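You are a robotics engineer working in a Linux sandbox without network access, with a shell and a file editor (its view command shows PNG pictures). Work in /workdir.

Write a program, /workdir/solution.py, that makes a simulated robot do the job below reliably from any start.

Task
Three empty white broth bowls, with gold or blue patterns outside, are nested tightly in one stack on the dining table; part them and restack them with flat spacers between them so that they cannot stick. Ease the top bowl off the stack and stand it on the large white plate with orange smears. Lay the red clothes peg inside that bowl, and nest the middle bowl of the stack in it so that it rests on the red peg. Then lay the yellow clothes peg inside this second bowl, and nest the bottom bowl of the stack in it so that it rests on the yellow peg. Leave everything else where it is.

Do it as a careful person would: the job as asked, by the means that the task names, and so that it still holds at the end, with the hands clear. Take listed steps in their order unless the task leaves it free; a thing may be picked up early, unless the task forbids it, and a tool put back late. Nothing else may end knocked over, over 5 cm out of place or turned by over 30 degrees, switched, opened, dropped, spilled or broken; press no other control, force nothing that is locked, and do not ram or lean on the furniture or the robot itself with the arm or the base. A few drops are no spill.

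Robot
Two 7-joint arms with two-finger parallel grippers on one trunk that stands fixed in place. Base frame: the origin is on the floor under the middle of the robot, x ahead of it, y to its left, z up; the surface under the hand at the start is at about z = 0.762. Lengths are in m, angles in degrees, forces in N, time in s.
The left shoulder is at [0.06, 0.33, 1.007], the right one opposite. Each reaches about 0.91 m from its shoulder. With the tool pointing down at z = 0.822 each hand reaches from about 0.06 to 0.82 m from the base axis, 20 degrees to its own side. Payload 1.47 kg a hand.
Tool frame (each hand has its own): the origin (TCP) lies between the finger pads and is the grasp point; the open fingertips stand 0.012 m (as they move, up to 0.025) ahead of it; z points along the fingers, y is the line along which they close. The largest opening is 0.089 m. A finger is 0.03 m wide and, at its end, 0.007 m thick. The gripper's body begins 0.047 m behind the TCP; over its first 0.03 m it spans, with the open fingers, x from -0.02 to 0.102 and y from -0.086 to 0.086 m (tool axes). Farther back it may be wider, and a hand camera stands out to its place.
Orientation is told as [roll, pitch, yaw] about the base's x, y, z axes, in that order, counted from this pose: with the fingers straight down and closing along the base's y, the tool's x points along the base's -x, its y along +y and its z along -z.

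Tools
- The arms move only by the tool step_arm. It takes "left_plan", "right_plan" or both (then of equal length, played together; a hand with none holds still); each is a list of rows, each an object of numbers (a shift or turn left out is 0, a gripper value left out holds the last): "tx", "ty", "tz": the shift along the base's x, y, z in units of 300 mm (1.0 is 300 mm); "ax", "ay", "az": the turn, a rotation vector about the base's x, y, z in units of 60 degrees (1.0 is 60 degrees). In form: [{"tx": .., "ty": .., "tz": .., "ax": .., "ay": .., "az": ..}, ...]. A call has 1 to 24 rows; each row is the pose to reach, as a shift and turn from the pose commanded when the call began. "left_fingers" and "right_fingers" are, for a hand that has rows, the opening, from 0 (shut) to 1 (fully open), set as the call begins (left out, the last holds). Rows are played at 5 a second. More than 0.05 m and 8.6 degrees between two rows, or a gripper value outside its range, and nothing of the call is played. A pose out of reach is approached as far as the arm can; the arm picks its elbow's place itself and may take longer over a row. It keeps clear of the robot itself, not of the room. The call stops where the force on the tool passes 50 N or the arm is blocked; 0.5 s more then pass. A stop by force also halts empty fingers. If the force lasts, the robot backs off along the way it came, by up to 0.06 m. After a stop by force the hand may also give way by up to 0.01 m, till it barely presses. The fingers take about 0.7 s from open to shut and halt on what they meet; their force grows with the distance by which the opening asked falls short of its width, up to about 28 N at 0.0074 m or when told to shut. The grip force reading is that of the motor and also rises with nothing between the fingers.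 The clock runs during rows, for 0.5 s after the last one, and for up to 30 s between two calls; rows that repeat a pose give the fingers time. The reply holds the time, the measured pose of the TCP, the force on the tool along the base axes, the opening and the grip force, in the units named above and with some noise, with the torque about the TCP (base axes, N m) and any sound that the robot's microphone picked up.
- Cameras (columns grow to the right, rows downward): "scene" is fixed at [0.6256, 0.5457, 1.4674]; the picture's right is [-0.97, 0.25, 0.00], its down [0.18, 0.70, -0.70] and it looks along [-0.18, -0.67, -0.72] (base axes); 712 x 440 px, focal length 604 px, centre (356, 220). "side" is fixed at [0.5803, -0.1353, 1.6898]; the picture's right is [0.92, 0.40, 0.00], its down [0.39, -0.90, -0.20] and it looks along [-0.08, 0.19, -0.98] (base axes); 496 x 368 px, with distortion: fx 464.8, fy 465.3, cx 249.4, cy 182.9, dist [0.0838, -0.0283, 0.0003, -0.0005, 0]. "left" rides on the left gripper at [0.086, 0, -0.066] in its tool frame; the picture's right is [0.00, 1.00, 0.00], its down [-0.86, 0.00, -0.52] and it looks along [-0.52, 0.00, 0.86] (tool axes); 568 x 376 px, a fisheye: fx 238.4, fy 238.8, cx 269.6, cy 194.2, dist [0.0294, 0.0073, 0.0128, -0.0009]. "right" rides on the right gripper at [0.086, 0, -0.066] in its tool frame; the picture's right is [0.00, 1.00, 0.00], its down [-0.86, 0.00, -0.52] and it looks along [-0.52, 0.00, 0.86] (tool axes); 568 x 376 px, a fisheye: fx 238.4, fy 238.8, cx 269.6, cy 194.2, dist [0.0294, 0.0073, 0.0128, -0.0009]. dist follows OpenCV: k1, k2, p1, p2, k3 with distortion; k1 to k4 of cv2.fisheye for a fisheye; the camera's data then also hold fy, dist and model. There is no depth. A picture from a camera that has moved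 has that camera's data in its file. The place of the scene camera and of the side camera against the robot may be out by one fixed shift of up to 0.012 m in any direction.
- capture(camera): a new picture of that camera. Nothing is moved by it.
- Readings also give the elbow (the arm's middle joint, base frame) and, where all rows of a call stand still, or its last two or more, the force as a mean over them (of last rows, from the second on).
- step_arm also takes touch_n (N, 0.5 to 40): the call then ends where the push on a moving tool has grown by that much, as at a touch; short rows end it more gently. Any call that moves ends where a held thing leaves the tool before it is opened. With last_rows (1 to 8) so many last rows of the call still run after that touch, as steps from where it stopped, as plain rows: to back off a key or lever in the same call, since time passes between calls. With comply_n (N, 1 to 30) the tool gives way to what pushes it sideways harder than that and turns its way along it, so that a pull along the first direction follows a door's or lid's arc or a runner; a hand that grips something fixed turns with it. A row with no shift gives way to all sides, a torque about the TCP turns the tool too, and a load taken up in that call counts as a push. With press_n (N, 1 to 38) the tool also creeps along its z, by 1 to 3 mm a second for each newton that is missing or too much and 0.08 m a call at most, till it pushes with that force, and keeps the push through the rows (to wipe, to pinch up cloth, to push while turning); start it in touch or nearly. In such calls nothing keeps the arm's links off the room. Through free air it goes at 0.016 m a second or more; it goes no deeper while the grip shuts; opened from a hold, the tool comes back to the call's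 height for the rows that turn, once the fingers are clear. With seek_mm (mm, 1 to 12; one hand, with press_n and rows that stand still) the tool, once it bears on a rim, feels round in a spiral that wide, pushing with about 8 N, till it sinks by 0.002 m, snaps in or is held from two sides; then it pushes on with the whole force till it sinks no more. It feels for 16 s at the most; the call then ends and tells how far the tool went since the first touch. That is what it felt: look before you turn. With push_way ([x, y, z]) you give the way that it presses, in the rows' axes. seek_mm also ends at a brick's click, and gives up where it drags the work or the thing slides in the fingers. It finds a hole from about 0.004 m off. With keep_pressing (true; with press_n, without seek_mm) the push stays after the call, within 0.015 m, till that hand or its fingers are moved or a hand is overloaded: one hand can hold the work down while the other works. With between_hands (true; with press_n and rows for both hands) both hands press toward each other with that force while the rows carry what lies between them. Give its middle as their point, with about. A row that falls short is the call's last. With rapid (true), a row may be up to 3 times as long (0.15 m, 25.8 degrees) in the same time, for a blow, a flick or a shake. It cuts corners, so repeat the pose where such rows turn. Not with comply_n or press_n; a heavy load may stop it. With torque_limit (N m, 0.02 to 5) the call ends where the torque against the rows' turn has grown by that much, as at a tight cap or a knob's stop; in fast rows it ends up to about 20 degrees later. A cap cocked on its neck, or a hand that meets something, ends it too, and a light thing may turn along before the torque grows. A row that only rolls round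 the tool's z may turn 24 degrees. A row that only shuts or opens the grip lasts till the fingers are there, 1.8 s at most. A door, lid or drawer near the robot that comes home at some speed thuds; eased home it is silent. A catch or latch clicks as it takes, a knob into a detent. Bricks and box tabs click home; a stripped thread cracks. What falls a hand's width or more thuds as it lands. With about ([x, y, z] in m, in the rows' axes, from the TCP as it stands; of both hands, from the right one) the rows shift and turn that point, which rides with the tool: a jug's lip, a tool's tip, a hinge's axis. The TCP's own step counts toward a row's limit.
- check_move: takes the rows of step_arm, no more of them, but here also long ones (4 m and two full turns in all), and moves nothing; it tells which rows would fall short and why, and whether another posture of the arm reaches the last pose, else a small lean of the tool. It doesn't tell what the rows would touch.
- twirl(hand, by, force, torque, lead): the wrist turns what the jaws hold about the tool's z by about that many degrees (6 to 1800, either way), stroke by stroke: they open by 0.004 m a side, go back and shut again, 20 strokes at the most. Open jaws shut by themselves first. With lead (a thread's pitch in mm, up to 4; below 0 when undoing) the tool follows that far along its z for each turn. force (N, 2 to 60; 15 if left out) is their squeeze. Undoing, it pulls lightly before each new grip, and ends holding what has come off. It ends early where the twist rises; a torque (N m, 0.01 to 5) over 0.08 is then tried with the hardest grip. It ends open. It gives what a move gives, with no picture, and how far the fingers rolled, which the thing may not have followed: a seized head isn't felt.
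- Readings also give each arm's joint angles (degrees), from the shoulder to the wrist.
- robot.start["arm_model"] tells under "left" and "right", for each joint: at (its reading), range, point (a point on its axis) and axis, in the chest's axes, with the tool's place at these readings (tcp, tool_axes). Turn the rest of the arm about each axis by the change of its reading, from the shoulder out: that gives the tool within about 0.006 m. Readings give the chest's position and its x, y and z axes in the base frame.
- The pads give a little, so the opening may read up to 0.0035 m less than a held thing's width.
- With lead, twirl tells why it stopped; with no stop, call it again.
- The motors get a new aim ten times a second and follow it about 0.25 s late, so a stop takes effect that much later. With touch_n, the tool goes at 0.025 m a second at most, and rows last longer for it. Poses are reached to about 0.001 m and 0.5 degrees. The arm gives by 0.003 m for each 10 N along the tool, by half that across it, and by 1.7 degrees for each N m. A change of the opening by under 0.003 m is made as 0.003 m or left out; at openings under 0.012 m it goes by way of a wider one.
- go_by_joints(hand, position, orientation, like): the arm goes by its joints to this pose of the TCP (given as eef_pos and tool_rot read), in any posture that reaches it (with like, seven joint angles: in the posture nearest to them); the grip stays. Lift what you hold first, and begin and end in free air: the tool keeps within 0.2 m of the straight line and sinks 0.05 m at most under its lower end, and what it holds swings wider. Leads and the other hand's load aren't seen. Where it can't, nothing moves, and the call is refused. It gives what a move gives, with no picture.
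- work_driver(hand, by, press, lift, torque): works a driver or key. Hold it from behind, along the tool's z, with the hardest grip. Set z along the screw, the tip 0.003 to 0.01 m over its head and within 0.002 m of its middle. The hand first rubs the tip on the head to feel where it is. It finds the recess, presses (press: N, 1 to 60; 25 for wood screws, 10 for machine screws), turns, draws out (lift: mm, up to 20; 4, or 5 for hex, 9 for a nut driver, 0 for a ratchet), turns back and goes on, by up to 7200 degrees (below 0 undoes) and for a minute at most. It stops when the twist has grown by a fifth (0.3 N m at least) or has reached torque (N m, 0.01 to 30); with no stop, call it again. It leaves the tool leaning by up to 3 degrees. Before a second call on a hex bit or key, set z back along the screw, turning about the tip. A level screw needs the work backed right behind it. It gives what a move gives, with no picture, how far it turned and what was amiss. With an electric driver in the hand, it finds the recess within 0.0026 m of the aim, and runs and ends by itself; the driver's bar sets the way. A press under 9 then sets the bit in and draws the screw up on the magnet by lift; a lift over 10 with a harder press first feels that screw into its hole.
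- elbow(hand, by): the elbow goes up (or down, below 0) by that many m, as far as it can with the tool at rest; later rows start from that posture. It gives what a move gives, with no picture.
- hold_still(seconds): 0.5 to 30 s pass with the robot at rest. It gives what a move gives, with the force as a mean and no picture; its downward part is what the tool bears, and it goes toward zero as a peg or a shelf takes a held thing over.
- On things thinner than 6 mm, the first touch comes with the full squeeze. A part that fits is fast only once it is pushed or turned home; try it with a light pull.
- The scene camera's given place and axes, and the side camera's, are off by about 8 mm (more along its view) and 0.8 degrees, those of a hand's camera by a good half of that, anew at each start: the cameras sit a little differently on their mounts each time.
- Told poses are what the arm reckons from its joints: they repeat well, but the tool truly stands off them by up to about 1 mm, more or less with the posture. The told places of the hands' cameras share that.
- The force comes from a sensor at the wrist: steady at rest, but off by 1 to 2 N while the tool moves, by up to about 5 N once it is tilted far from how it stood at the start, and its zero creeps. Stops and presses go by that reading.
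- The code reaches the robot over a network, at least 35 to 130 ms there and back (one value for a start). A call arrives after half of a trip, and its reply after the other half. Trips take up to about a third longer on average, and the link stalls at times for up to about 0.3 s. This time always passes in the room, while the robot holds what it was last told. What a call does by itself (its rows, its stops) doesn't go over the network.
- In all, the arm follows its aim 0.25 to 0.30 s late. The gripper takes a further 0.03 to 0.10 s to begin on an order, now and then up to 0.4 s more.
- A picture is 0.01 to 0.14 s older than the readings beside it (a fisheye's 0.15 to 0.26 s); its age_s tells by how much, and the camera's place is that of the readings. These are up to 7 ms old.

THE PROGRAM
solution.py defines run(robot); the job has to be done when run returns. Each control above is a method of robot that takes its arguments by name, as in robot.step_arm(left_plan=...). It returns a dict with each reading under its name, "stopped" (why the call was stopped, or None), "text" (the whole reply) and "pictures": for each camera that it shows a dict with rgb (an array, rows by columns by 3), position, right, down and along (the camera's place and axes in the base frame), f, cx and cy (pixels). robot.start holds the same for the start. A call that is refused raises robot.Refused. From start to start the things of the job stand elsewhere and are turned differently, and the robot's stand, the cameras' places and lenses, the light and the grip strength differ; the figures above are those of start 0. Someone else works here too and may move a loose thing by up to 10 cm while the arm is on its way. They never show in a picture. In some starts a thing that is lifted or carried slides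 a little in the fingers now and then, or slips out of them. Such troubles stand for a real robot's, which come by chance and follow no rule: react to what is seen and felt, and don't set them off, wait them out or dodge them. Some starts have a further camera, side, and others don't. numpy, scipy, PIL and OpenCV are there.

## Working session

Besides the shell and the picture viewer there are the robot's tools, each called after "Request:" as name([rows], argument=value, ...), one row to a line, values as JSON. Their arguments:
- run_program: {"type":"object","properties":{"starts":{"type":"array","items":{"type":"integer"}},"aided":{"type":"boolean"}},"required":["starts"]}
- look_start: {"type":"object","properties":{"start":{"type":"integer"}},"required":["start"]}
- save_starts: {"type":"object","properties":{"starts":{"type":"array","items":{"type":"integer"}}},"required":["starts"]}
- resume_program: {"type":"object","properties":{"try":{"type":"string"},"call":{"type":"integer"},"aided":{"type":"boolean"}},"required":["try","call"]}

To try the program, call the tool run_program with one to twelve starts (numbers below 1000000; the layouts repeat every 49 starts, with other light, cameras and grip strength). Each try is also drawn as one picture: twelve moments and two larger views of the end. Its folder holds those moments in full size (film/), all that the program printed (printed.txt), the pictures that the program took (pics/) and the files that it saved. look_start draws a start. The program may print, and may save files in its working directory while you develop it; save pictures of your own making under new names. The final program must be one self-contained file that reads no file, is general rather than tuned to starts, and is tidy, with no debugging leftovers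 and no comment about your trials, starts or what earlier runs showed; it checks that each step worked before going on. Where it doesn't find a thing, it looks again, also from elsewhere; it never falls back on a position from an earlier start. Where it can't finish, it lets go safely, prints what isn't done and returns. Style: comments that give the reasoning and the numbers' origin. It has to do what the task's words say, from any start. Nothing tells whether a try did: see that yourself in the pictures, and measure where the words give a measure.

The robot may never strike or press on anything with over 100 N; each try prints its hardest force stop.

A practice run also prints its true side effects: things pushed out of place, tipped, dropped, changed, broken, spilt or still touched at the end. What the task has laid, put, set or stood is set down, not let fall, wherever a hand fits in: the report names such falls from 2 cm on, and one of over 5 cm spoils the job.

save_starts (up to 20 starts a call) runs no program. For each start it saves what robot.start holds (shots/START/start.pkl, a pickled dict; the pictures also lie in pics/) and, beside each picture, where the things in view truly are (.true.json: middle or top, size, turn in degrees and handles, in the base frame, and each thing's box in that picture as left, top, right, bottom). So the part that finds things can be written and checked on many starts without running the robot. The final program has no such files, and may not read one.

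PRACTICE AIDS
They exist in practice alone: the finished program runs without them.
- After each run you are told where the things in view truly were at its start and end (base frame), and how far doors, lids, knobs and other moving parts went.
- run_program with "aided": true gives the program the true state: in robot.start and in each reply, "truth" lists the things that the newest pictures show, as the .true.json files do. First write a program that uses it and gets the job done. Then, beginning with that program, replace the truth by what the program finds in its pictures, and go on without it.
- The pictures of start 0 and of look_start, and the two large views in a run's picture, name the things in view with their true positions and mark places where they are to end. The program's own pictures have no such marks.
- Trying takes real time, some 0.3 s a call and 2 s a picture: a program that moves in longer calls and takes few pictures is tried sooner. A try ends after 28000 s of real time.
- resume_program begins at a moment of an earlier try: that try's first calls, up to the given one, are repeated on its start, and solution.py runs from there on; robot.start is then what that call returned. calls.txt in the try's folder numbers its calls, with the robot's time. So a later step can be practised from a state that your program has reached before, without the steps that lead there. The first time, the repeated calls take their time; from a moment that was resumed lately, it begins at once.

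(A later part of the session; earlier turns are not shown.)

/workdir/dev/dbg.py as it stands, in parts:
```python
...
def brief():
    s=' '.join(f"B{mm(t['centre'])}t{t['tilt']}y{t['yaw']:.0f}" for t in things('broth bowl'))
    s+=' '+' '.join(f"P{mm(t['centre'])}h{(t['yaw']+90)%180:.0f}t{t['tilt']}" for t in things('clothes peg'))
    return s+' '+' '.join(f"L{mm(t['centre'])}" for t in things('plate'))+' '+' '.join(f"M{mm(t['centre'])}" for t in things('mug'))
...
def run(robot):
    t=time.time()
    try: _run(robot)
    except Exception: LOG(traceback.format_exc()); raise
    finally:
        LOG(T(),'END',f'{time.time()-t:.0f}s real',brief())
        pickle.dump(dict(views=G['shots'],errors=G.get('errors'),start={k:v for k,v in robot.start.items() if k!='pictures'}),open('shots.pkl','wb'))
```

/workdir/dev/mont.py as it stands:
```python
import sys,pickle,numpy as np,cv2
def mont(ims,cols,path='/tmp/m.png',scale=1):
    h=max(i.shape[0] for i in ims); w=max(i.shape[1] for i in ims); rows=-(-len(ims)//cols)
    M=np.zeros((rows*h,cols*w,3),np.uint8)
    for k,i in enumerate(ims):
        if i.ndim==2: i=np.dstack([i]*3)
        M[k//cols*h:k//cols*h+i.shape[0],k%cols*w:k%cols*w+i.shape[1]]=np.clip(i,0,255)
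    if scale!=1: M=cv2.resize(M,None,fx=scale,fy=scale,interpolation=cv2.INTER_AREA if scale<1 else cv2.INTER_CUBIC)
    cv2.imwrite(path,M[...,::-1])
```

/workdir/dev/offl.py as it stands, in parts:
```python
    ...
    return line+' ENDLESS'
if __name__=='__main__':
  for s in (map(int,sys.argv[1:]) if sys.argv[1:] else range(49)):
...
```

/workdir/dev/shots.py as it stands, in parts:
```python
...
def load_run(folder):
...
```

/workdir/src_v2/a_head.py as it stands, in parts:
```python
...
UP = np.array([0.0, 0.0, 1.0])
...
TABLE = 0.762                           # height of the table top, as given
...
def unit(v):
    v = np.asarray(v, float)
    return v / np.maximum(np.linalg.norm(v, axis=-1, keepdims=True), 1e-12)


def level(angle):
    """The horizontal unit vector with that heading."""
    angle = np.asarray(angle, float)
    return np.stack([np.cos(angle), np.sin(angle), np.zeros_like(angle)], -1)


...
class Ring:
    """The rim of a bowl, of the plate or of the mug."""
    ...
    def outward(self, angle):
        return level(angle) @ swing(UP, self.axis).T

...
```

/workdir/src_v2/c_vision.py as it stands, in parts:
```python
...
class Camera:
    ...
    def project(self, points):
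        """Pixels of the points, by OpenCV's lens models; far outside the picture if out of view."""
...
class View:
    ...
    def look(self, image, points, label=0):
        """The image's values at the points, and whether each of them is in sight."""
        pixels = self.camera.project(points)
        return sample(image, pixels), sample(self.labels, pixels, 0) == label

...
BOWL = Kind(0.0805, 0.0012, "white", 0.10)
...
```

```bash
cd /workdir && cut -c1-260 runs/020_start28/log.txt | head -90
```

```text
  26 SCENE #0+6 e[0.9,-0.1,-1.0]t0.6/0 plate e[1.5,0.3,0.5]t0.0/0 mug [752,223] 278 | B[590,-120,821]t0y-90 B[590,-120,810]t0y-90 B[590,-120,798]t0y-90 P[783,87,766]h178t0 P[480,60,766]h102t0 L[610,105,771] M[753,207,815]
       red e[2.0,0.2,0.5] 1 [0.89, 0.86, 0.82]
       yellow e[2.0,-1.3,0.5] 0 [0.89, 0.72, 0.66]
  26 MOVE BOWL step 0
       plan r c1.1 cl24 lean20 w27 at[591,-202,872] -90.0 1 0.0085
  45   fit #6 e[-0.7,1.2,0.3]t0.0/0 s0.63 v0.69
  48   fit #7 e[-0.7,0.7,0.6]t0.0/0 s0.68 v0.64
  51   shut 0.0075 [-0.7 -1.1  0. ]
  54   taken w 0.0075 F [ 0.  -0.2 -2.8] rib -90.0
  55   fit #8 e[-1.3,1.1,0.5]t0.4/0 s0.76 v0.58
  55   fit #8 e[1.6,2.3,0.3]t1.8/0 s0.64 v0.62
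  63   shut 0.0 [ 0.  -0.1  0. ]
  63 DROPPED share 0.24 B[619,82,802]t0y-97 B[599,-67,818]t43y-87 B[597,-77,811]t46y-86 P[783,87,766]h178t0 P[480,60,766]h102t0 L[610,105,771] M[753,207,815]
  63 TROUBLE dropped on purpose | B[619,82,802]t0y-97 B[599,-67,818]t43y-87 B[597,-77,811]t46y-86 P[783,87,766]h178t0 P[480,60,766]h102t0 L[610,105,771] M[753,207,815]
  88 SCENE #9+6 e[0.7,0.5,-0.6]t0.3/0 e[0.9,0.6,-0.8]t42.6/43 plate e[1.5,0.3,0.5]t0.0/0 mug [752,223] 278 | B[619,82,802]t0y-97 B[599,-67,818]t43y-87 B[597,-77,811]t46y-86 P[783,87,766]h178t0 P[480,60,766]h102t0 L[610,105,771] M[753,207,815]
       red e[2.1,0.1,0.5] 1 [0.88, 0.87, 0.81]
       yellow e[2.0,-1.3,0.5] 0 [0.87, 0.67, 0.66]
  88 MOVE BOWL step 0
       plan l c1.2 cl24 lean20 w27 at[620,165,853] 90.0 -1 0.0085
 107   fit #15 e[-0.6,-0.5,-0.3]t0.3/0 s0.80 v0.68
 110   fit #16 e[-1.3,-0.7,0.1]t0.3/0 s0.86 v0.64
 113   shut 0.006 [-0.2 -0.5  0.1]
 116   fit #17 e[-0.8,-0.7,0.1]t0.3/0 s0.82 v0.62
 120   shut 0.0032 [-0.1  0.   0.2]
 123   fit #18 e[-0.3,-1.8,0.2]t0.2/0 s0.58 v0.68
 127   shut 0.0075 [0.  0.4 0.1]
 130   taken w 0.0075 F [ 0.3  0.2 -2.4] rib 117.0
 131   fit #19 e[0.4,-0.3,-0.8]t1.5/1 s0.59 v0.58
 131   fit #19 e[0.4,-0.2,-0.8]t1.4/1 s0.59 v0.58
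       to l c0.0 cl24 lean20 w27 at[574,178,855]
 134   carried z 0.8733 w 0.0075 B[611,105,823]t1y-101 B[599,-67,818]t43y-87 B[597,-77,811]t46y-86 P[783,87,766]h178t0 P[480,60,766]h102t0 L[610,105,771] M[753,207,815]
 135   fit #20 e[0.7,-0.7,-0.1]t1.1/1 s0.85 v0.59
 135   fit #20 e[0.7,-0.8,-0.1]t1.1/1 s0.86 v0.58
 136   fit #21 e[1.2,-0.5,-0.3]t0.1/0 s0.98 v0.90
 139   fit #22 e[0.5,-0.5,-0.2]t0.4/0 s0.84 v0.58
 139   fit #22 e[0.5,-0.4,-0.2]t0.3/0 s0.84 v0.58
 143   touch 0.2 F [ 0.7 -0.1 -1. ] w 0.0075
 173 SCENE #23+6 e[0.9,0.8,0.1]t0.3/0 e[0.3,-0.9,-2.6]t38.1/43 plate e[1.5,0.3,0.5]t0.0/0 mug [752,223] 278 | B[611,104,802]t0y-102 B[599,-67,818]t43y-87 B[597,-77,811]t46y-86 P[783,87,766]h178t0 P[480,60,766]h102t0 L[610,105,771] M[753,207,815]
       red e[2.1,0.2,0.5] 1 [0.87, 0.86, 0.79]
       yellow e[2.1,-1.3,0.5] 0 [0.88, 0.66, 0.65]
 173 MOVE PEG step 1
       pinch l c2.2 cl15 lean28 w56 at[783,86,791] h29 l28 a0
 200   touch 0.4 F [1.  0.2 0.7] w 0.056
 202   shut 0.014 [ 0.5 -0.1  2.6]
 202   taken w 0.014 B[611,104,802]t0y-102 B[599,-67,818]t43y-87 B[597,-77,811]t46y-86 P[783,86,767]h29t2 P[480,60,766]h102t0 L[610,105,771] M[753,207,815]
       to l c0.8 cl14 lean24 w24 at[611,104,810]
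 206   carried z 0.8904 w 0.014 B[611,104,802]t0y-102 B[599,-67,818]t43y-87 B[597,-77,811]t46y-86 P[610,103,863]h29t5 P[480,60,766]h102t0 L[610,105,771] M[753,207,815]
 209   fit #30 e[0.7,0.7,-1.3]t0.3/0 s0.91 v1.66
       overhang -1.5 true -2.2
 214   touch 2.6 F [0.4 0.1 0.5] w 0.014
 244 SCENE #31+6 e[1.1,0.8,0.2]t0.2/0 plate e[1.6,0.4,0.5]t0.0/0 mug [752,223] 278 | B[611,104,802]t0y-102 B[599,-67,818]t43y-87 B[597,-77,811]t46y-86 P[611,104,784]h29t4 P[480,60,766]h102t0 L[610,105,771] M[753,207,815]
 244 TROUBLE not all bowls are in sight, right side up | B[611,104,802]t0y-102 B[599,-67,818]t43y-87 B[597,-77,811]t46y-86 P[611,104,784]h29t4 P[480,60,766]h102t0 L[610,105,771] M[753,207,815]
 272 SCENE #31+11 e[1.1,0.8,-0.1]t0.2/0 e[0.9,0.8,-1.0]t41.9/43 plate e[1.6,0.3,0.5]t0.0/0 mug [752,224] 279 | B[611,104,802]t0y-102 B[599,-67,818]t43y-87 B[597,-77,811]t46y-86 P[611,104,784]h29t4 P[480,60,766]h102t0 L[610,105,771] M[753,207,815]
       red e[2.7,0.7,-1.0] 0 [0.97, 0.96, 0.85]
       yellow e[2.0,-1.3,0.5] 1 [0.88, 0.66, 0.64]
 272 MOVE BOWL step 2
       plan r c-2.7 cl24 lean23 w27 at[611,-94,909] -90.0 1 0.0085
 295   fit #42 e[-1.3,0.7,-0.8]t42.1/43 s0.92 v0.69
 298   fit #43 e[-0.9,0.7,0.3]t42.3/43 s0.93 v0.66
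 305   shut 0.0107 [ 1.1 -1.8  2.2]
 308   fit #44 e[-0.4,0.5,0.2]t41.7/42 s0.95 v0.63
 316   shut 0.0107 [ 0.6 -2.2  2.6]
 319   fit #45 e[-0.4,1.1,0.2]t41.7/42 s0.93 v0.64
 322   shut 0.0075 [ 0.4 -0.7  2.1]
 325   taken w 0.0075 F [ 0.5  0.2 -2.4] rib -90.0
 326   fit #46 e[-0.9,0.5,-0.3]t41.0/41 s0.87 v0.60
 328   fit #47 e[-0.3,-0.9,2.8]t40.7/41 s0.87 v0.58
       to r c0.0 cl24 lean18 w27 at[591,-200,864]
 328 TROUBLE there is no clear way for the load | B[611,104,802]t0y-102 B[604,-47,831]t41y-89 B[598,-72,811]t46y-86 P[611,104,784]h29t4 P[480,60,766]h102t0 L[610,105,771] M[753,207,815]
 330   ! right [614,-75,917] [ 0.4 -0.4 -1.2] stopped in row 5 (right hand): the force on the tool changed by as much as was asked; the commanded  [] B[611,105,802]t0y-102 B[603,-46,822]t40y-89 B[599,-72,811]t46y-85 P[611,105,784]h29t4 P[480,60,766]h102t0 L[61
 333   ! right [614,-75,985] [0.1 0.6 1. ]  ['right hand out of reach, approached as far as the arm can: row 5 (row 5: the arm is stretched; short by 0.014 '] B[611,105,802]t0y-102 B[607,-50,814]t33y-86 B[603,-71,811]t49y-80 P[611,105,784]h29t4 P[480,60,766]h1
 357 SCENE #48+6 e[1.0,1.3,0.1]t0.3/0 e[1.5,1.5,-1.2]t33.7/33 plate e[1.6,0.8,0.5]t0.0/0 mug [752,223] 278 | B[611,105,802]t0y-102 B[607,-50,814]t33y-86 B[603,-71,811]t49y-80 P[611,105,784]h29t4 P[480,60,766]h102t0 L[610,106,771] M[753,207,815]
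       red e[2.9,1.4,-0.9] 1 [0.96, 0.9, 0.71]
       yellow e[2.0,-1.3,0.5] 0 [0.87, 0.67, 0.63]
 357 MOVE BOWL step 2
       plan r c-1.8 cl24 lean16 w27 at[574,-75,899] 234.0 1 0.0085
 376   fit #54 e[1.6,1.3,-0.2]t33.6/33 s0.89 v0.70
 379   fit #55 e[0.6,2.1,-0.2]t33.5/33 s0.83 v0.66
 387   shut 0.0135 [-1.  -3.5  3.7]
 390   fit #56 e[0.8,2.3,-0.1]t33.4/33 s0.91 v0.63
 398   shut 0.0115 [ 0.3 -1.5  1.5]
 401   fit #57 e[-0.7,4.0,0.5]t33.5/32 s0.61 v0.61
 409   shut 0.0073 [ 0.1 -1.9  2.9]
 415   ! right [581,-50,904] [-0.8 -1.1 -0.3] stopped in row 10 (right hand): the force on the tool changed by as much as was asked; the commanded [] B[611,129,802]t0y-93 B[614,-20,816]t34y-67 B[617,-43,813]t51y-63 P[612,129,784]h38t4 P[480,60,766]h102t0 L[610
 415   touch 4.5 F [-0.8 -1.1 -0.3] w 0.0073
 416 TROUBLE the next bowl came up with it | B[611,129,802]t0y-93 B[613,-23,815]t32y-68 B[616,-46,811]t49y-65 P[612,129,784]h38t4 P[480,60,766]h102t0 L[610,130,771] M[753,207,815]
 443 SCENE #58+6 e[1.3,0.6,0.2]t0.6/0 e[2.5,-1.0,5.1]t32.6/32 plate e[1.9,0.2,0.5]t0.0/0 mug [752,222] 278 | B[611,129,802]t0y-93 B[613,-23,815]t32y-68 B[616,-46,811]t49y-65 P[612,129,784]h38t4 P[480,60,766]h102t0 L[610,130,771] M[753,207,815]
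       red e[2.1,0.9,-0.7] -0 [0.97, 0.89, 0.69]
       yellow e[2.0,-1.1,0.5] 0 [0.85, 0.66, 0.63]
 443 MOVE BOWL step 2
```

```bash
cd /workdir && cut -c1-230 runs/020_start0/log.txt | head -30; ls runs/020_start0 runs/020_start0/film
```

```text
  27 SCENE #0+6 e[-0.4,-0.3,-1.8]t0.2/0 plate e[0.3,0.3,0.5]t0.0/0 mug [700,224] 279 | B[540,-120,821]t0y-90 B[540,-120,810]t0y-90 B[540,-120,798]t0y-90 P[742,92,766]h178t0 P[430,10,766]h0t0 L[560,105,771] M[703,207,815]
       red e[-1.0,-0.1,0.5] -0 [1.09, 0.95, 0.93]
       yellow e[-1.0,-0.0,0.5] -1 [0.76, 0.75, 0.74]
  27 MOVE BOWL step 0
       plan r c1.0 cl24 lean20 w27 at[540,-202,872] -90.0 1 0.0085
  46   fit #6 e[-1.4,1.3,-0.7]t0.0/0 s0.62 v0.69
  49   fit #7 e[-1.4,0.5,0.1]t0.1/0 s0.71 v0.64
  52   shut 0.0076 [ 0.  -0.3 -0.1]
  55   taken w 0.0076 F [-0.1 -0.1 -2.8] rib -90.0
  56   fit #8 e[-1.1,0.4,-0.5]t0.6/0 s0.77 v0.59
  56   fit #8 e[2.9,-1.2,1.5]t0.4/0 s0.63 v0.59
  64   shut 0.0 [0.1 0.7 1.2]
  64 DROPPED share 0.24 B[545,-100,849]t50y-87 B[539,-126,810]t1y-90 B[539,-126,798]t0y-90 P[742,92,766]h178t0 P[430,10,766]h0t0 L[560,105,771] M[703,207,815]
  64 TROUBLE dropped on purpose | B[545,-100,849]t50y-87 B[539,-126,810]t1y-90 B[539,-126,798]t0y-90 P[742,92,766]h178t0 P[430,10,766]h0t0 L[560,105,771] M[703,207,815]
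  89 SCENE #9+6 plate e[0.2,0.3,0.5]t0.0/0 mug [700,225] 279 | B[545,-100,850]t50y-87 B[539,-126,810]t1y-90 B[539,-126,798]t0y-90 P[742,92,766]h178t0 P[430,10,766]h0t0 L[560,105,771] M[703,207,815]
  89 TROUBLE not all bowls are in sight, right side up | B[545,-100,850]t50y-87 B[539,-126,810]t1y-90 B[539,-126,798]t0y-90 P[742,92,766]h178t0 P[430,10,766]h0t0 L[560,105,771] M[703,207,815]
 117 SCENE #9+11 plate e[0.3,0.2,0.5]t0.0/0 mug [700,225] 279 | B[545,-100,850]t50y-87 B[539,-126,810]t1y-90 B[539,-126,798]t0y-90 P[742,92,766]h178t0 P[430,10,766]h0t0 L[560,105,771] M[703,207,815]
 117 TROUBLE not all bowls are in sight, right side up | B[545,-100,850]t50y-87 B[539,-126,810]t1y-90 B[539,-126,798]t0y-90 P[742,92,766]h178t0 P[430,10,766]h0t0 L[560,105,771] M[703,207,815]
 146 SCENE #20+6 plate e[0.1,0.3,0.5]t0.0/0 mug [700,225] 279 | B[545,-100,850]t50y-87 B[539,-126,810]t1y-90 B[539,-126,798]t0y-90 P[742,92,766]h178t0 P[430,10,766]h0t0 L[560,105,771] M[703,207,815]
 146 TROUBLE not all bowls are in sight, right side up | B[545,-100,850]t50y-87 B[539,-126,810]t1y-90 B[539,-126,798]t0y-90 P[742,92,766]h178t0 P[430,10,766]h0t0 L[560,105,771] M[703,207,815]
 172 SCENE #20+11 plate e[0.1,0.2,0.5]t0.0/0 mug [700,225] 279 | B[545,-100,850]t50y-87 B[539,-126,810]t1y-90 B[539,-126,798]t0y-90 P[742,92,766]h178t0 P[430,10,766]h0t0 L[560,105,771] M[703,207,815]
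 172 TROUBLE not all bowls are in sight, right side up | B[545,-100,850]t50y-87 B[539,-126,810]t1y-90 B[539,-126,798]t0y-90 P[742,92,766]h178t0 P[430,10,766]h0t0 L[560,105,771] M[703,207,815]
 201 SCENE #31+6 plate e[0.2,0.3,0.5]t0.0/0 mug [700,225] 279 | B[545,-100,850]t50y-87 B[539,-126,810]t1y-90 B[539,-126,798]t0y-90 P[742,92,766]h178t0 P[430,10,766]h0t0 L[560,105,771] M[703,207,815]
 201 TROUBLE not all bowls are in sight, right side up | B[545,-100,850]t50y-87 B[539,-126,810]t1y-90 B[539,-126,798]t0y-90 P[742,92,766]h178t0 P[430,10,766]h0t0 L[560,105,771] M[703,207,815]
 228 SCENE #31+11 plate e[0.3,0.2,0.5]t0.0/0 mug [700,225] 279 | B[545,-100,850]t50y-87 B[539,-126,810]t1y-90 B[539,-126,798]t0y-90 P[742,92,766]h178t0 P[430,10,766]h0t0 L[560,105,771] M[703,207,815]
 228 TROUBLE not all bowls are in sight, right side up | B[545,-100,850]t50y-87 B[539,-126,810]t1y-90 B[539,-126,798]t0y-90 P[742,92,766]h178t0 P[430,10,766]h0t0 L[560,105,771] M[703,207,815]
 258 SCENE #42+6 plate e[0.1,0.3,0.5]t0.0/0 mug [700,224] 279 | B[545,-100,850]t50y-87 B[539,-126,810]t1y-90 B[539,-126,798]t0y-90 P[742,92,766]h178t0 P[430,10,766]h0t0 L[560,105,771] M[703,207,815]
 258 TROUBLE not all bowls are in sight, right side up | B[545,-100,850]t50y-87 B[539,-126,810]t1y-90 B[539,-126,798]t0y-90 P[742,92,766]h178t0 P[430,10,766]h0t0 L[560,105,771] M[703,207,815]
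 285 SCENE #42+11 plate e[0.2,0.3,0.5]t0.0/0 mug [700,225] 279 | B[545,-100,850]t50y-87 B[539,-126,810]t1y-90 B[539,-126,798]t0y-90 P[742,92,766]h178t0 P[430,10,766]h0t0 L[560,105,771] M[703,207,815]
 285 TROUBLE not all bowls are in sight, right side up | B[545,-100,850]t50y-87 B[539,-126,810]t1y-90 B[539,-126,798]t0y-90 P[742,92,766]h178t0 P[430,10,766]h0t0 L[560,105,771] M[703,207,815]
runs/020_start0:
calls.txt
film
film.png
log.txt
pics
printed.txt
shots.pkl
solution.py

runs/020_start0/film:
00_0s.png
01_19s.png
02_45s.png
03_63s.png
04_82s.png
05_104s.png
06_117s.png
07_146s.png
08_172s.png
09_209s.png
10_254s.png
11_285s.png
```

```bash
cd /workdir && for s in 0 2 3 7 8 13 15 18 28 34 36 41; do echo "== $s"; grep -h "DROPPED" runs/020_start$s/log.txt | cut -c1-130; done; echo; for r in 018_start47 019_start10 019_start25 019_start35; do echo == $r; grep -h -A1 "TROUBLE\|  ! " runs/$r/log.txt | cut -c1-330 | head -8; done
```

```text
== 0
  64 DROPPED share 0.24 B[545,-100,849]t50y-87 B[539,-126,810]t1y-90 B[539,-126,798]t0y-90 P[742,92,766]h178t0 P[430,10,766]h0t0 L
== 2
  64 DROPPED share 0.24 B[587,-126,821]t0y-91 B[587,-126,810]t1y-91 B[587,-126,798]t0y-91 P[781,81,766]h10t0 P[480,10,766]h0t0 L[6
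 266 DROPPED share 0.24 B[616,113,802]t0y-86 B[609,-43,818]t12y-96 B[601,-89,811]t49y-80 P[616,111,784]h30t4 P[480,10,766]h0t0 L[6
 474 DROPPED share 0.71 B[615,115,802]t0y-86 B[615,122,824]t8y-86 B[547,1,811]t39y-17 P[617,117,782]h32t8 P[616,122,806]h169t4 L[6
== 3
  68 DROPPED share 0.24 B[544,-97,849]t51y-86 B[539,-124,810]t1y-90 B[539,-123,798]t0y-90 P[721,91,766]h141t0 P[434,53,766]h81t0 L
== 7
  66 DROPPED share 0.24 B[542,-54,842]t39y-93 B[539,-75,810]t1y-90 B[539,-75,798]t0y-90 P[742,149,766]h11t0 P[473,32,766]h178t0 L[
== 8
  62 DROPPED share 0.24 B[591,-102,842]t39y-92 B[589,-124,810]t1y-91 B[589,-124,798]t0y-91 P[796,91,766]h20t0 P[480,10,766]h0t0 L[
== 13
  64 DROPPED share 0.24 B[544,-99,842]t39y-94 B[540,-120,810]t0y-91 B[540,-120,798]t0y-91 P[714,78,766]h155t0 P[430,10,766]h0t0 L[
== 15
  64 DROPPED share 0.24 B[538,-75,821]t1y-92 B[538,-75,810]t1y-92 B[538,-74,798]t0y-92 P[831,299,766]h19t0 P[420,23,766]h132t0 L[5
 276 DROPPED share 0.24 B[564,163,802]t0y-93 B[565,11,819]t15y-98 B[556,-39,811]t49y-82 P[566,163,784]h173t4 P[420,23,766]h132t0 L
 487 DROPPED share 0.71 B[563,165,802]t0y-94 B[564,176,828]t19y-94 B[557,92,876]t9y-92 P[564,179,786]h173t20 P[562,176,808]h137t15
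== 18
  66 DROPPED share 0.24 B[538,-126,821]t2y-93 B[538,-126,810]t1y-93 B[538,-125,798]t0y-93 P[834,235,766]h141t0 P[420,-21,766]h136t
 414 DROPPED share 0.24 B[562,119,802]t0y-108 B[544,-29,814]t10y-102 B[541,-81,815]t56y-120 P[563,116,783]h101t7 P[420,-21,766]h13
 735 DROPPED share 0.71 B[562,128,802]t0y-107 B[562,126,823]t6y-71 B[562,103,866]t56y-122 P[563,125,782]h104t7 P[563,129,803]h120t
== 28
  63 DROPPED share 0.24 B[619,82,802]t0y-97 B[599,-67,818]t43y-87 B[597,-77,811]t46y-86 P[783,87,766]h178t0 P[480,60,766]h102t0 L[
== 34
  66 DROPPED share 0.24 B[591,-106,841]t38y-92 B[589,-128,810]t1y-91 B[589,-127,798]t0y-91 P[764,92,766]h56t0 P[476,39,766]h65t0 L
== 36
  66 DROPPED share 0.24 B[542,-52,842]t41y-93 B[539,-75,810]t1y-90 B[539,-74,798]t0y-90 P[763,139,766]h51t0 P[430,60,766]h0t0 L[56
== 41
  69 DROPPED share 0.24 B[541,-106,838]t32y-91 B[539,-126,810]t1y-91 B[539,-126,798]t0y-91 P[624,272,766]h101t0 P[429,-57,766]h73t

== 018_start47
 199   ! right [457,42,942] [0.  0.  0.1] stopped in row 18 (right hand): the held thing left the tool; the commanded pose is now the measured [] B[412,105,802]t0y-92 B[421,91,828]t23y-95 B[389,-119,798]t0y-90 P[402,116,786]h11t16 P[280,10,766]h0t0 L[410,105,771] M[553,207,815]
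 199 TROUBLE the load slipped out of the fingers | B[412,105,802]t0y-92 B[421,91,828]t23y-95 B[389,-119,798]t0y-90 P[402,116,786]h11t16 P[280,10,766]h0t0 L[410,105,771] M[553,207,815]
 225 SCENE #29+6 e[561.0,-81.7,-0.1]t0.6/0 e[-0.8,-0.3,1.0]t0.5/0 plate e[-0.5,-0.0,0.5]t0.0/0 mug [548,224] 280 | B[412,105,802]t0y-92 B[421,91,828]t23y-95 B[389,-119,798]t0y-90 P[402,116,786]h11t16 P[280,10,766]h0t0 L[410,105,771] M[553,207,815]
 225 TROUBLE not all bowls are in sight, right side up | B[412,105,802]t0y-92 B[421,91,828]t23y-95 B[389,-119,798]t0y-90 P[402,116,786]h11t16 P[280,10,766]h0t0 L[410,105,771] M[553,207,815]
 250 SCENE #29+13 e[560.7,-81.3,-0.1]t0.6/0 e[-1.0,-0.4,0.7]t0.5/0 e[-1.3,-0.5,-1.7]t22.5/23 plate e[-0.6,-0.0,0.5]t0.0/0 mug [548,224] 280 | B[412,105,802]t0y-92 B[421,91,828]t23y-95 B[389,-119,798]t0y-90 P[402,116,786]h11t16 P[280,10,766]h0t0 L[410,105,771] M[553,207,815]
--
 329 TROUBLE the yellow peg isn't in sight | B[412,105,802]t0y-92 B[415,105,828]t4y-94 B[389,-119,798]t0y-90 P[403,116,786]h12t12 P[280,10,766]h0t0 L[410,105,771] M[553,207,815]
 360 SCENE #48+13 e[560.7,-81.3,-0.2]t0.6/0 e[-0.8,-0.4,0.8]t0.5/0 e[-1.7,0.3,0.4]t3.9/4 plate e[-0.5,-0.0,0.5]t0.0/0 mug [548,224] 280 | B[412,105,802]t0y-92 B[415,105,828]t4y-94 B[389,-119,798]t0y-90 P[403,116,786]h12t12 P[280,10,766]h0t0 L[410,105,771] M[553,207,815]
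== 019_start10
  61   ! right [592,-152,893] [0.2 0.2 0.1] stopped in row 7 (right hand): the held thing left the tool; the commanded pose is now the measured  [] B[591,-68,821]t1y-91 B[591,-68,810]t0y-91 B[591,-68,798]t0y-91 P[874,262,766]h115t0 P[480,60,766]h0t0 L[610,155,771] M[753,257,815]
  62   taken w 0.0 F [0.1 0.  0.2] rib -90.0
  62 TROUBLE the bowl slipped out of the fingers | B[591,-68,821]t1y-91 B[591,-68,810]t0y-91 B[591,-68,798]t0y-91 P[874,262,766]h115t0 P[480,60,766]h0t0 L[610,155,771] M[753,257,815]
  91 SCENE #8+6 e[2.4,-0.9,-0.9]t1.5/1 plate e[3.1,-1.0,0.5]t0.0/0 mug [752,273] 280 | B[591,-68,821]t1y-91 B[591,-68,810]t0y-91 B[591,-68,798]t0y-91 P[874,262,766]h115t0 P[480,60,766]h0t0 L[610,155,771] M[753,257,815]
== 019_start25
  69   ! right [558,34,886] [-0.3 -0.1 -0.4] stopped in row 4 (right hand): the held thing left the tool; the commanded pose is now the measured  [] B[594,82,802]t0y-128 B[590,-119,810]t1y-89 B[590,-119,798]t0y-89 P[862,172,766]h176t0 P[471,-45,766]h87t0 L[610,105,771] M[753,207,815]
  69 TROUBLE the right hand didn't get where it was sent (stopped in row 4 (right hand): the held thing left the tool; the commanded pose is now the measured one) | B[594,82,802]t0y-128 B[590,-119,810]t1y-89 B[590,-119,798]t0y-89 P[862,172,766]h176t0 P[471,-45,766]h87t0 L[610,105,771] M[753,207,815]
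  96 SCENE #11+6 e[-0.1,-1.3,-1.3]t1.1/1 e[0.0,-0.2,-0.1]t0.6/0 plate e[-0.2,-0.4,0.5]t0.0/0 mug [751,224] 278 | B[594,82,802]t0y-128 B[590,-119,810]t1y-89 B[590,-119,798]t0y-89 P[862,172,766]h176t0 P[471,-45,766]h87t0 L[610,105,771] M[753,207,815]
--
 553   ! left [472,-41,851] [-0.5  0.1  1. ] stopped in row 8 (left hand): the force on the tool changed by as much as was asked; the commanded p [] B[610,104,802]t0y-128 B[612,104,824]t1y-89 B[578,-55,798]t0y-89 P[610,105,784]h30t1 P[471,-45,766]h87t0 L[610,105,771] M[753,207,815]
 553 TROUBLE the left hand didn't get where it was sent (stopped in row 8 (left hand): the force on the tool changed by as much as was asked; the commanded pose now lies on the row's line, as far along as the tool got) | B[610,104,802]t0y-128 B[612,104,824]t1y-89 B[578,-55,798]t0y-89 P[610,105,784]h30t1 P[471,-45,766]h87t0 L[610
 578 SCENE #67+6 e[-0.4,-1.1,-1.1]t0.5/0 e[-0.6,0.1,-0.9]t1.8/1 plate e[-0.2,-0.6,0.5]t0.0/0 mug [750,224] 278 | B[610,104,802]t0y-128 B[612,104,824]t1y-89 B[578,-55,798]t0y-89 P[610,105,784]h30t1 P[471,-45,766]h87t0 L[610,105,771] M[753,207,815]
== 019_start35
 349   ! right [591,-201,938] [ 0.5  0.3 -0.1] stopped in row 5 (right hand): the held thing left the tool; the commanded pose is now the measured  [] B[612,103,802]t0y-93 B[591,-135,820]t20y-92 B[591,-120,798]t0y-92 P[613,104,784]h176t1 P[475,-11,766]h84t0 L[610,105,771] M[753,207,815]
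 349 TROUBLE the load slipped out of the fingers | B[612,103,802]t0y-93 B[591,-135,820]t20y-92 B[591,-120,798]t0y-92 P[613,104,784]h176t1 P[475,-11,766]h84t0 L[610,105,771] M[753,207,815]
 376 SCENE #41+6 e[1.0,1.4,-1.2]t0.1/0 e[0.6,-0.6,-1.4]t20.4/20 plate e[1.0,0.5,0.5]t0.0/0 mug [751,224] 278 | B[612,103,802]t0y-93 B[591,-135,820]t20y-92 B[591,-120,798]t0y-92 P[613,104,784]h176t1 P[475,-11,766]h84t0 L[610,105,771] M[753,207,815]
```

View /workdir/runs/020_start0/film.png

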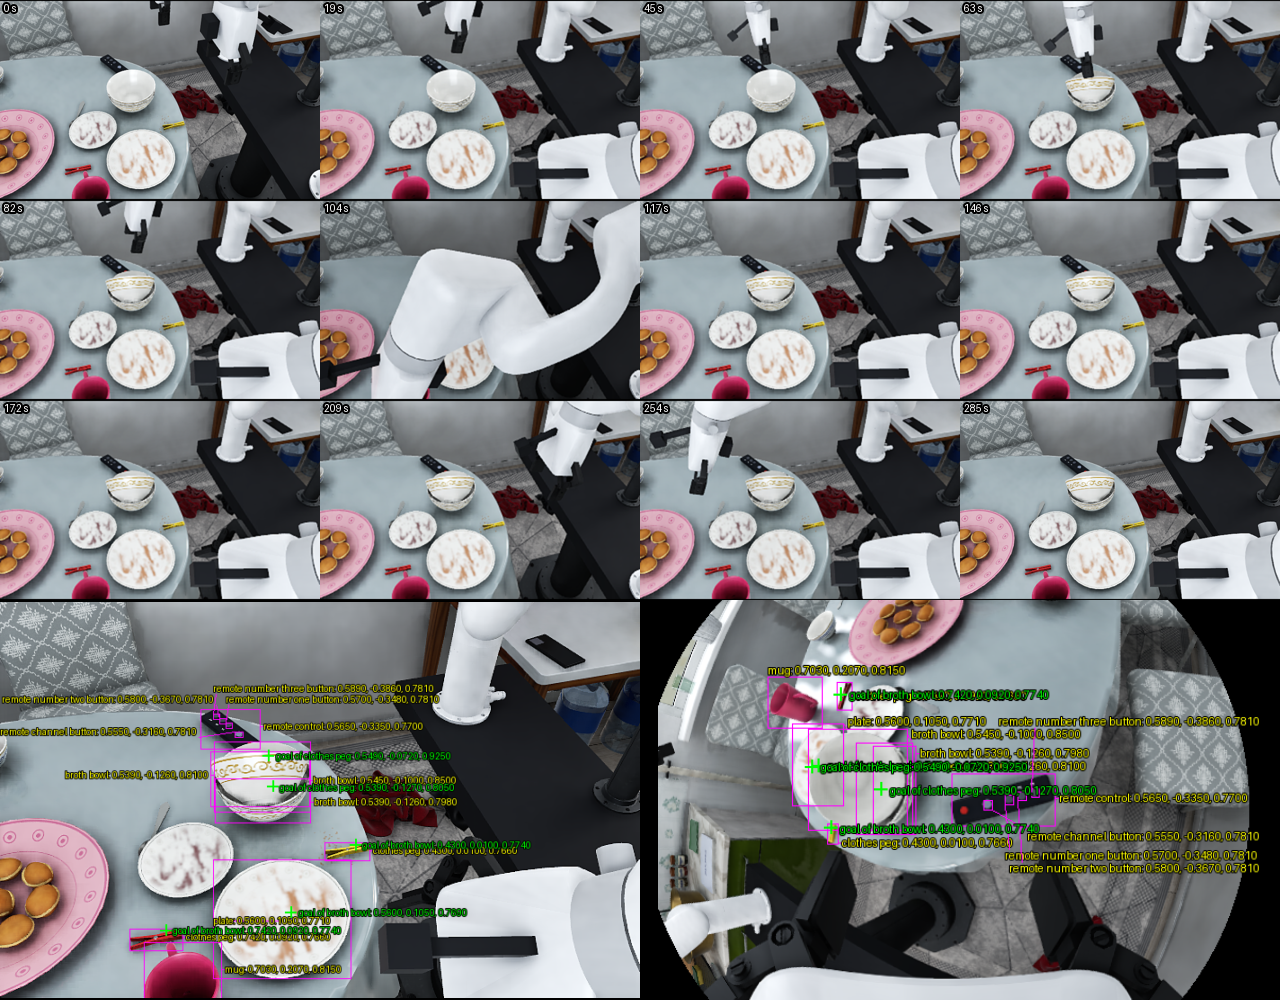

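```bash
cd /workdir && cat dev/vis.py | head -20; cat > /tmp/t1.py <<'E'
import sys; sys.path.insert(0,'/workdir/dev')
from shots import *
rows=[]
for r,first,c in (('020_start0',9,(0.545,-0.11,0.85)),('020_start7',9,(0.542,-0.06,0.85)),('020_start28',31,(0.6,-0.06,0.83))):
    D,view,n=load_run('runs/'+r)
    row=[]
    for k in range(first,first+6):
        v=view(k); p=v.camera.project(np.array(c)).astype(int)
        im=cv2.copyMakeBorder(np.ascontiguousarray(v.raw),200,200,200,200,cv2.BORDER_CONSTANT)
        row.append(cv2.resize(im[p[1]+200-100:p[1]+200+100,p[0]+200-100:p[0]+200+100],(260,260),interpolation=cv2.INTER_CUBIC))
    rows.append(np.hstack(row))
cv2.imwrite('/tmp/m.png',np.vstack(rows)[...,::-1])
E
python /tmp/t1.py
```

```text
import sys,pickle,time,glob; sys.path.insert(0,'/workdir/dev')
from mont import mont
exec(''.join(open(f).read() for f in sorted(glob.glob('/workdir/src/[a-e]_*.py'))))
np.set_printoptions(precision=2,suppress=True,linewidth=200)
class Fake:
    def __init__(s,start): s.start=start
def cam_of(p): return Camera(p,np.array(p['position'],float),Rotation.from_matrix(np.array([p['right'],p['down'],p['along']]).T).as_matrix())
def robot_spheres(d):
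    C,R=[],[]
    for h in HANDS:
        P=d.pose(h); c,r,_=hand_spheres(round(d.width(h),3)); C.append(P.at+c@P.axes.T); R.append(r)
        c,r=d.arms[h].spheres(d.joints(h)[None]); C.append(c[0]); R.append(r)
    return np.vstack(C),np.concatenate(R)
def load_views(path,calib=True):
    D=pickle.load(open(path,'rb')); d=Driver(Fake(D['start'])); err={}
    for h in HANDS:
        V=[v for v in D['views'] if v['hand']==h]; d.now=V[0]['now']; P=d.pose(h); c=cam_of(V[0]['pic'])
        err[h]=mount_error(Camera(c.lens,P.axes.T@(c.at-P.at),P.axes.T@c.axes),[v['pic']['rgb'] for v in V],d.width(h)) if calib else np.zeros(6)
    views=[]
    for v in D['views']:
```

View /tmp/m.png

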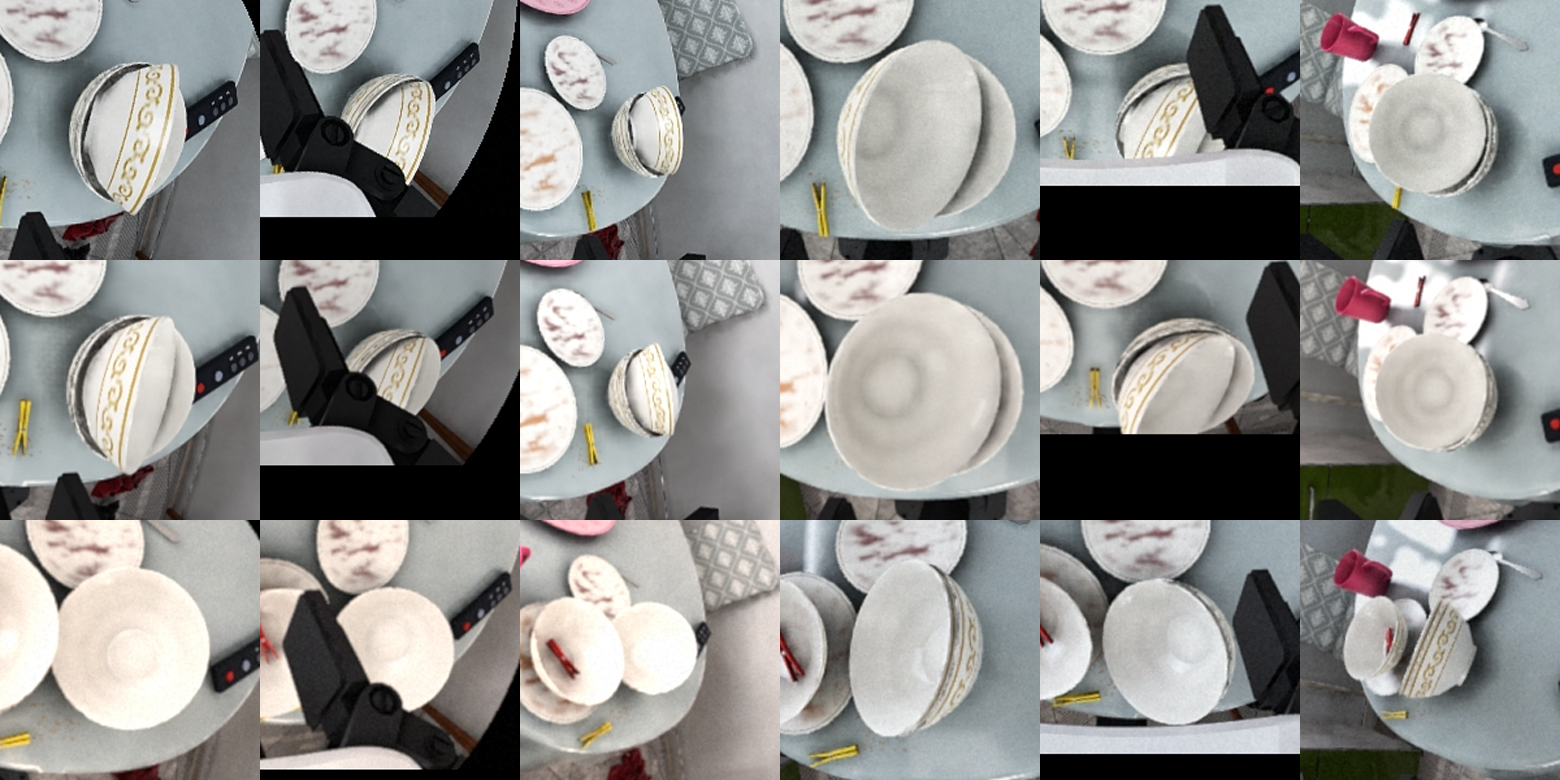

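```bash
cd /workdir && rm -rf src_v3 && cp -r src src_v3 && cat > /tmp/t2.py <<'E'
import sys,re; sys.path.insert(0,'/workdir/dev')
from shots import *
def tilted_candidates(views, places, count):
    step, reach = 0.005, 17
    low, high = np.r_[np.min(places,0)[:2]-0.07, TABLE+0.06], np.r_[np.max(places,0)[:2]+0.07, TABLE+0.16]
    points = np.stack(np.meshgrid(*(np.arange(a-reach*step, b+reach*step, step) for a,b in zip(low,high)), indexing='ij'),-1)
    size = np.subtract(points.shape[:3], 2*reach)
    fields=[]
    for view in views:
        values, visible = view.look(cv2.GaussianBlur(view.colours['white'],(0,0),1.0), points)
        slope=np.stack(np.gradient(values))
        fields.append(np.float32(visible*slope/np.maximum(np.linalg.norm(slope,axis=0),BOWL.fall/2)))
    fields=np.array(fields)
    middle=(low+high)/2; rays=unit([v.camera.at-middle for v in views])
    best=np.full(size,-np.inf,np.float32); axes=np.zeros((*size,3))
    for tilt in np.radians(np.arange(7,66,7)):
        for heading in np.linspace(0,2*np.pi,int(50*np.sin(tilt))+1,endpoint=False):
            ring=Ring(middle,np.cos(tilt)*UP+np.sin(tilt)*level(heading))
            w=np.float32(np.clip((rays@ring.axis-0.15)/0.45,0,1))
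            field=np.tensordot(w/(w.sum()+1),fields,1)
            score=np.zeros(size,np.float32)
            for out in ring.outward(np.linspace(0,2*np.pi,30,endpoint=False)):
                i,j,k=reach+np.rint(BOWL.radius/step*out).astype(int)
                part=field[:,i:i+size[0],j:j+size[1],k:k+size[2]]
                for c in range(3): score-=np.float32(out[c]/30)*part[c]
            m=score>best; axes[m]=ring.axis; best[m]=score[m]
    found=[]
    for _ in range(count):
        i,j,k=np.unravel_index(best.argmax(),size)
        found.append((best[i,j,k],Ring(low+step*np.array([i,j,k]),axes[i,j,k].copy())))
        best[max(i-3,0):i+4,max(j-3,0):j+4,max(k-3,0):k+4]=-np.inf
    return found
def err(r,truth):
    T=[t for t in truth if t['name']=='broth bowl']
    c=r.centre-0.0365*r.axis; t=min(T,key=lambda t:np.linalg.norm(c-t['centre']))
    return f"{1000*np.linalg.norm(c-t['centre']):.0f}mm t{np.degrees(r.tilt):.0f}/{t['tilt']}"
def cases():
    for run in sorted(glob.glob('/workdir/runs/020_*'))+['/workdir/runs/018_start47','/workdir/runs/019_start35']:
        seen=set()
        for l in open(run+'/log.txt'):
            m=re.search(r'SCENE #(\d+)\+6 ',l)
            if not m: continue
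            B=re.findall(r'B\[(-?\d+),(-?\d+),(-?\d+)\]t(\d+)',l.split('|')[1]); key=tuple(tuple(int(x)//8 for x in b) for b in B if int(b[3])>9)
            if key and key not in seen: seen.add(key); yield run,int(m.group(1)),B
if __name__=='__main__':
  for run,first,B in cases():
    D,view,n=load_run(run); views=[view(k) for k in range(first,first+6)]
    t0=view(0).truth; places=[t['centre'] for t in t0 if t['name']=='broth bowl'][:1]+[t['centre'] for t in t0 if t['name']=='plate'][:1]
    t=time.time(); C=tilted_candidates(views,np.array(places),5)
    print(run[-11:],first,[b[3] for b in B],f'{time.time()-t:.0f}s',' | '.join(f'{s:.2f} {err(r,views[-1].truth)}' for s,r in C),flush=True)
E
timeout 570 python /tmp/t2.py
```

```text
/020_start0 9 ['50', '1', '0'] 2s 0.35 192mm t56/50 | 0.34 181mm t63/50 | 0.32 231mm t63/50 | 0.32 38mm t56/0 | 0.31 207mm t56/50
020_start13 9 ['39', '0', '0'] 2s 0.39 194mm t42/39 | 0.36 205mm t35/39 | 0.35 179mm t63/39 | 0.32 199mm t56/39 | 0.31 216mm t42/39
020_start15 38 ['0', '15', '49'] 2s 0.49 6mm t7/0 | 0.33 21mm t21/15 | 0.32 38mm t35/0 | 0.30 37mm t49/0 | 0.29 21mm t21/0
020_start15 68 ['0', '19', '9'] 2s 0.44 3mm t7/9 | 0.35 38mm t63/19 | 0.31 53mm t56/9 | 0.31 41mm t63/19 | 0.31 74mm t63/19
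020_start18 18 ['19', '1', '0'] 2s 0.52 11mm t56/19 | 0.51 34mm t56/19 | 0.47 6mm t14/19 | 0.45 56mm t63/19 | 0.41 212mm t56/0
020_start18 58 ['0', '10', '56'] 2s 0.51 2mm t7/0 | 0.36 7mm t56/56 | 0.34 3mm t7/10 | 0.32 34mm t21/0 | 0.32 32mm t28/10
020_start18 70 ['0', '10', '56'] 2s 0.51 2mm t7/0 | 0.37 9mm t63/56 | 0.35 4mm t7/10 | 0.32 34mm t21/0 | 0.32 32mm t28/10
020_start18 101 ['0', '6', '56'] 2s 0.39 3mm t56/56 | 0.34 26mm t56/6 | 0.34 47mm t63/6 | 0.32 77mm t56/0 | 0.31 49mm t63/6
/020_start2 38 ['0', '12', '49'] 2s 0.56 5mm t7/0 | 0.40 3mm t14/12 | 0.38 20mm t14/12 | 0.37 16mm t56/49 | 0.36 23mm t21/0
/020_start2 67 ['0', '8', '39'] 2s 0.60 4mm t7/8 | 0.50 10mm t35/39 | 0.38 32mm t63/8 | 0.37 15mm t42/39 | 0.33 13mm t63/8
020_start28 9 ['0', '43', '46'] 2s 0.47 2mm t7/0 | 0.46 5mm t42/43 | 0.39 17mm t56/46 | 0.36 21mm t14/0 | 0.33 21mm t56/0
020_start28 48 ['0', '33', '49'] 2s 0.51 3mm t35/33 | 0.49 9mm t7/0 | 0.41 31mm t63/49 | 0.35 25mm t21/0 | 0.34 19mm t28/33
020_start28 58 ['0', '32', '49'] 2s 0.54 4mm t7/0 | 0.47 4mm t35/32 | 0.37 20mm t56/49 | 0.34 24mm t21/0 | 0.32 39mm t63/49
020_start28 80 ['0', '27', '45'] 2s 0.54 5mm t7/0 | 0.44 9mm t35/27 | 0.36 25mm t56/45 | 0.33 30mm t28/0 | 0.29 79mm t63/0
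/020_start3 9 ['51', '1', '0'] 2s 0.38 190mm t49/51 | 0.36 42mm t63/1 | 0.33 229mm t56/51 | 0.31 205mm t42/51 | 0.31 216mm t42/51
020_start34 9 ['38', '1', '0'] 2s 0.39 191mm t63/38 | 0.36 203mm t35/38 | 0.35 30mm t35/0 | 0.35 180mm t63/38 | 0.34 230mm t56/38
020_start36 9 ['41', '1', '0'] 3s 0.33 208mm t42/41 | 0.33 229mm t49/41 | 0.33 19mm t14/1 | 0.32 231mm t63/41 | 0.32 216mm t49/41
020_start41 9 ['32', '1', '0'] 2s 0.36 186mm t63/32 | 0.33 201mm t42/32 | 0.33 236mm t63/32 | 0.30 12mm t7/1 | 0.30 214mm t42/32
/020_start7 9 ['39', '1', '0'] 2s 0.35 21mm t21/0 | 0.32 231mm t49/39 | 0.32 191mm t63/39 | 0.31 207mm t35/39 | 0.30 19mm t14/1
/020_start8 9 ['39', '1', '0'] 2s 0.38 192mm t56/39 | 0.35 176mm t63/39 | 0.34 232mm t56/39 | 0.32 204mm t35/39 | 0.32 22mm t21/0
018_start47 29 ['0', '23', '0'] 2s 0.35 3mm t7/0 | 0.31 2mm t21/23 | 0.29 15mm t63/23 | 0.27 40mm t42/0 | 0.27 24mm t28/0
019_start35 41 ['0', '20', '0'] 2s 0.61 4mm t21/20 | 0.54 23mm t63/20 | 0.51 7mm t7/0 | 0.50 13mm t63/20 | 0.46 46mm t63/20
```

```bash
cd /workdir && cat > /tmp/t3.py <<'E'
import sys; sys.path.insert(0,'/workdir/dev')
from shots import *
rows=[]
for r,k,c in (('020_start0',12,(0.545,-0.11,0.85)),('020_start0',14,(0.545,-0.11,0.85)),('020_start8',12,(0.59,-0.11,0.85)),('020_start34',14,(0.59,-0.11,0.85)),('020_start18',62,(0.541,-0.06,0.83)),('020_start18',101,(0.562,0.11,0.87))):
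    D,view,n=load_run('runs/'+r)
    v=view(k); p=v.camera.project(np.array(c)).astype(int)
    def crop(im): return cv2.resize(cv2.copyMakeBorder(np.ascontiguousarray(im),200,200,200,200,cv2.BORDER_CONSTANT)[p[1]+100:p[1]+300,p[0]+100:p[0]+300],(250,250),interpolation=cv2.INTER_CUBIC)
    R,Gc,B=np.moveaxis(v.rgb,-1,0)
    def g(x):
        x=crop(x); m=x[125,125]; return np.repeat(np.uint8(np.clip((x-m)*400+170,0,255))[...,None],3,2)
    rows.append(np.vstack([crop(v.raw),g(np.log((Gc+B)/2+20)),g(np.log(R+20)),g(np.log(v.rgb.min(-1)+20))]))
cv2.imwrite('/tmp/m.png',np.hstack(rows)[...,::-1])
E
python /tmp/t3.py
```

```text
(no output)
```

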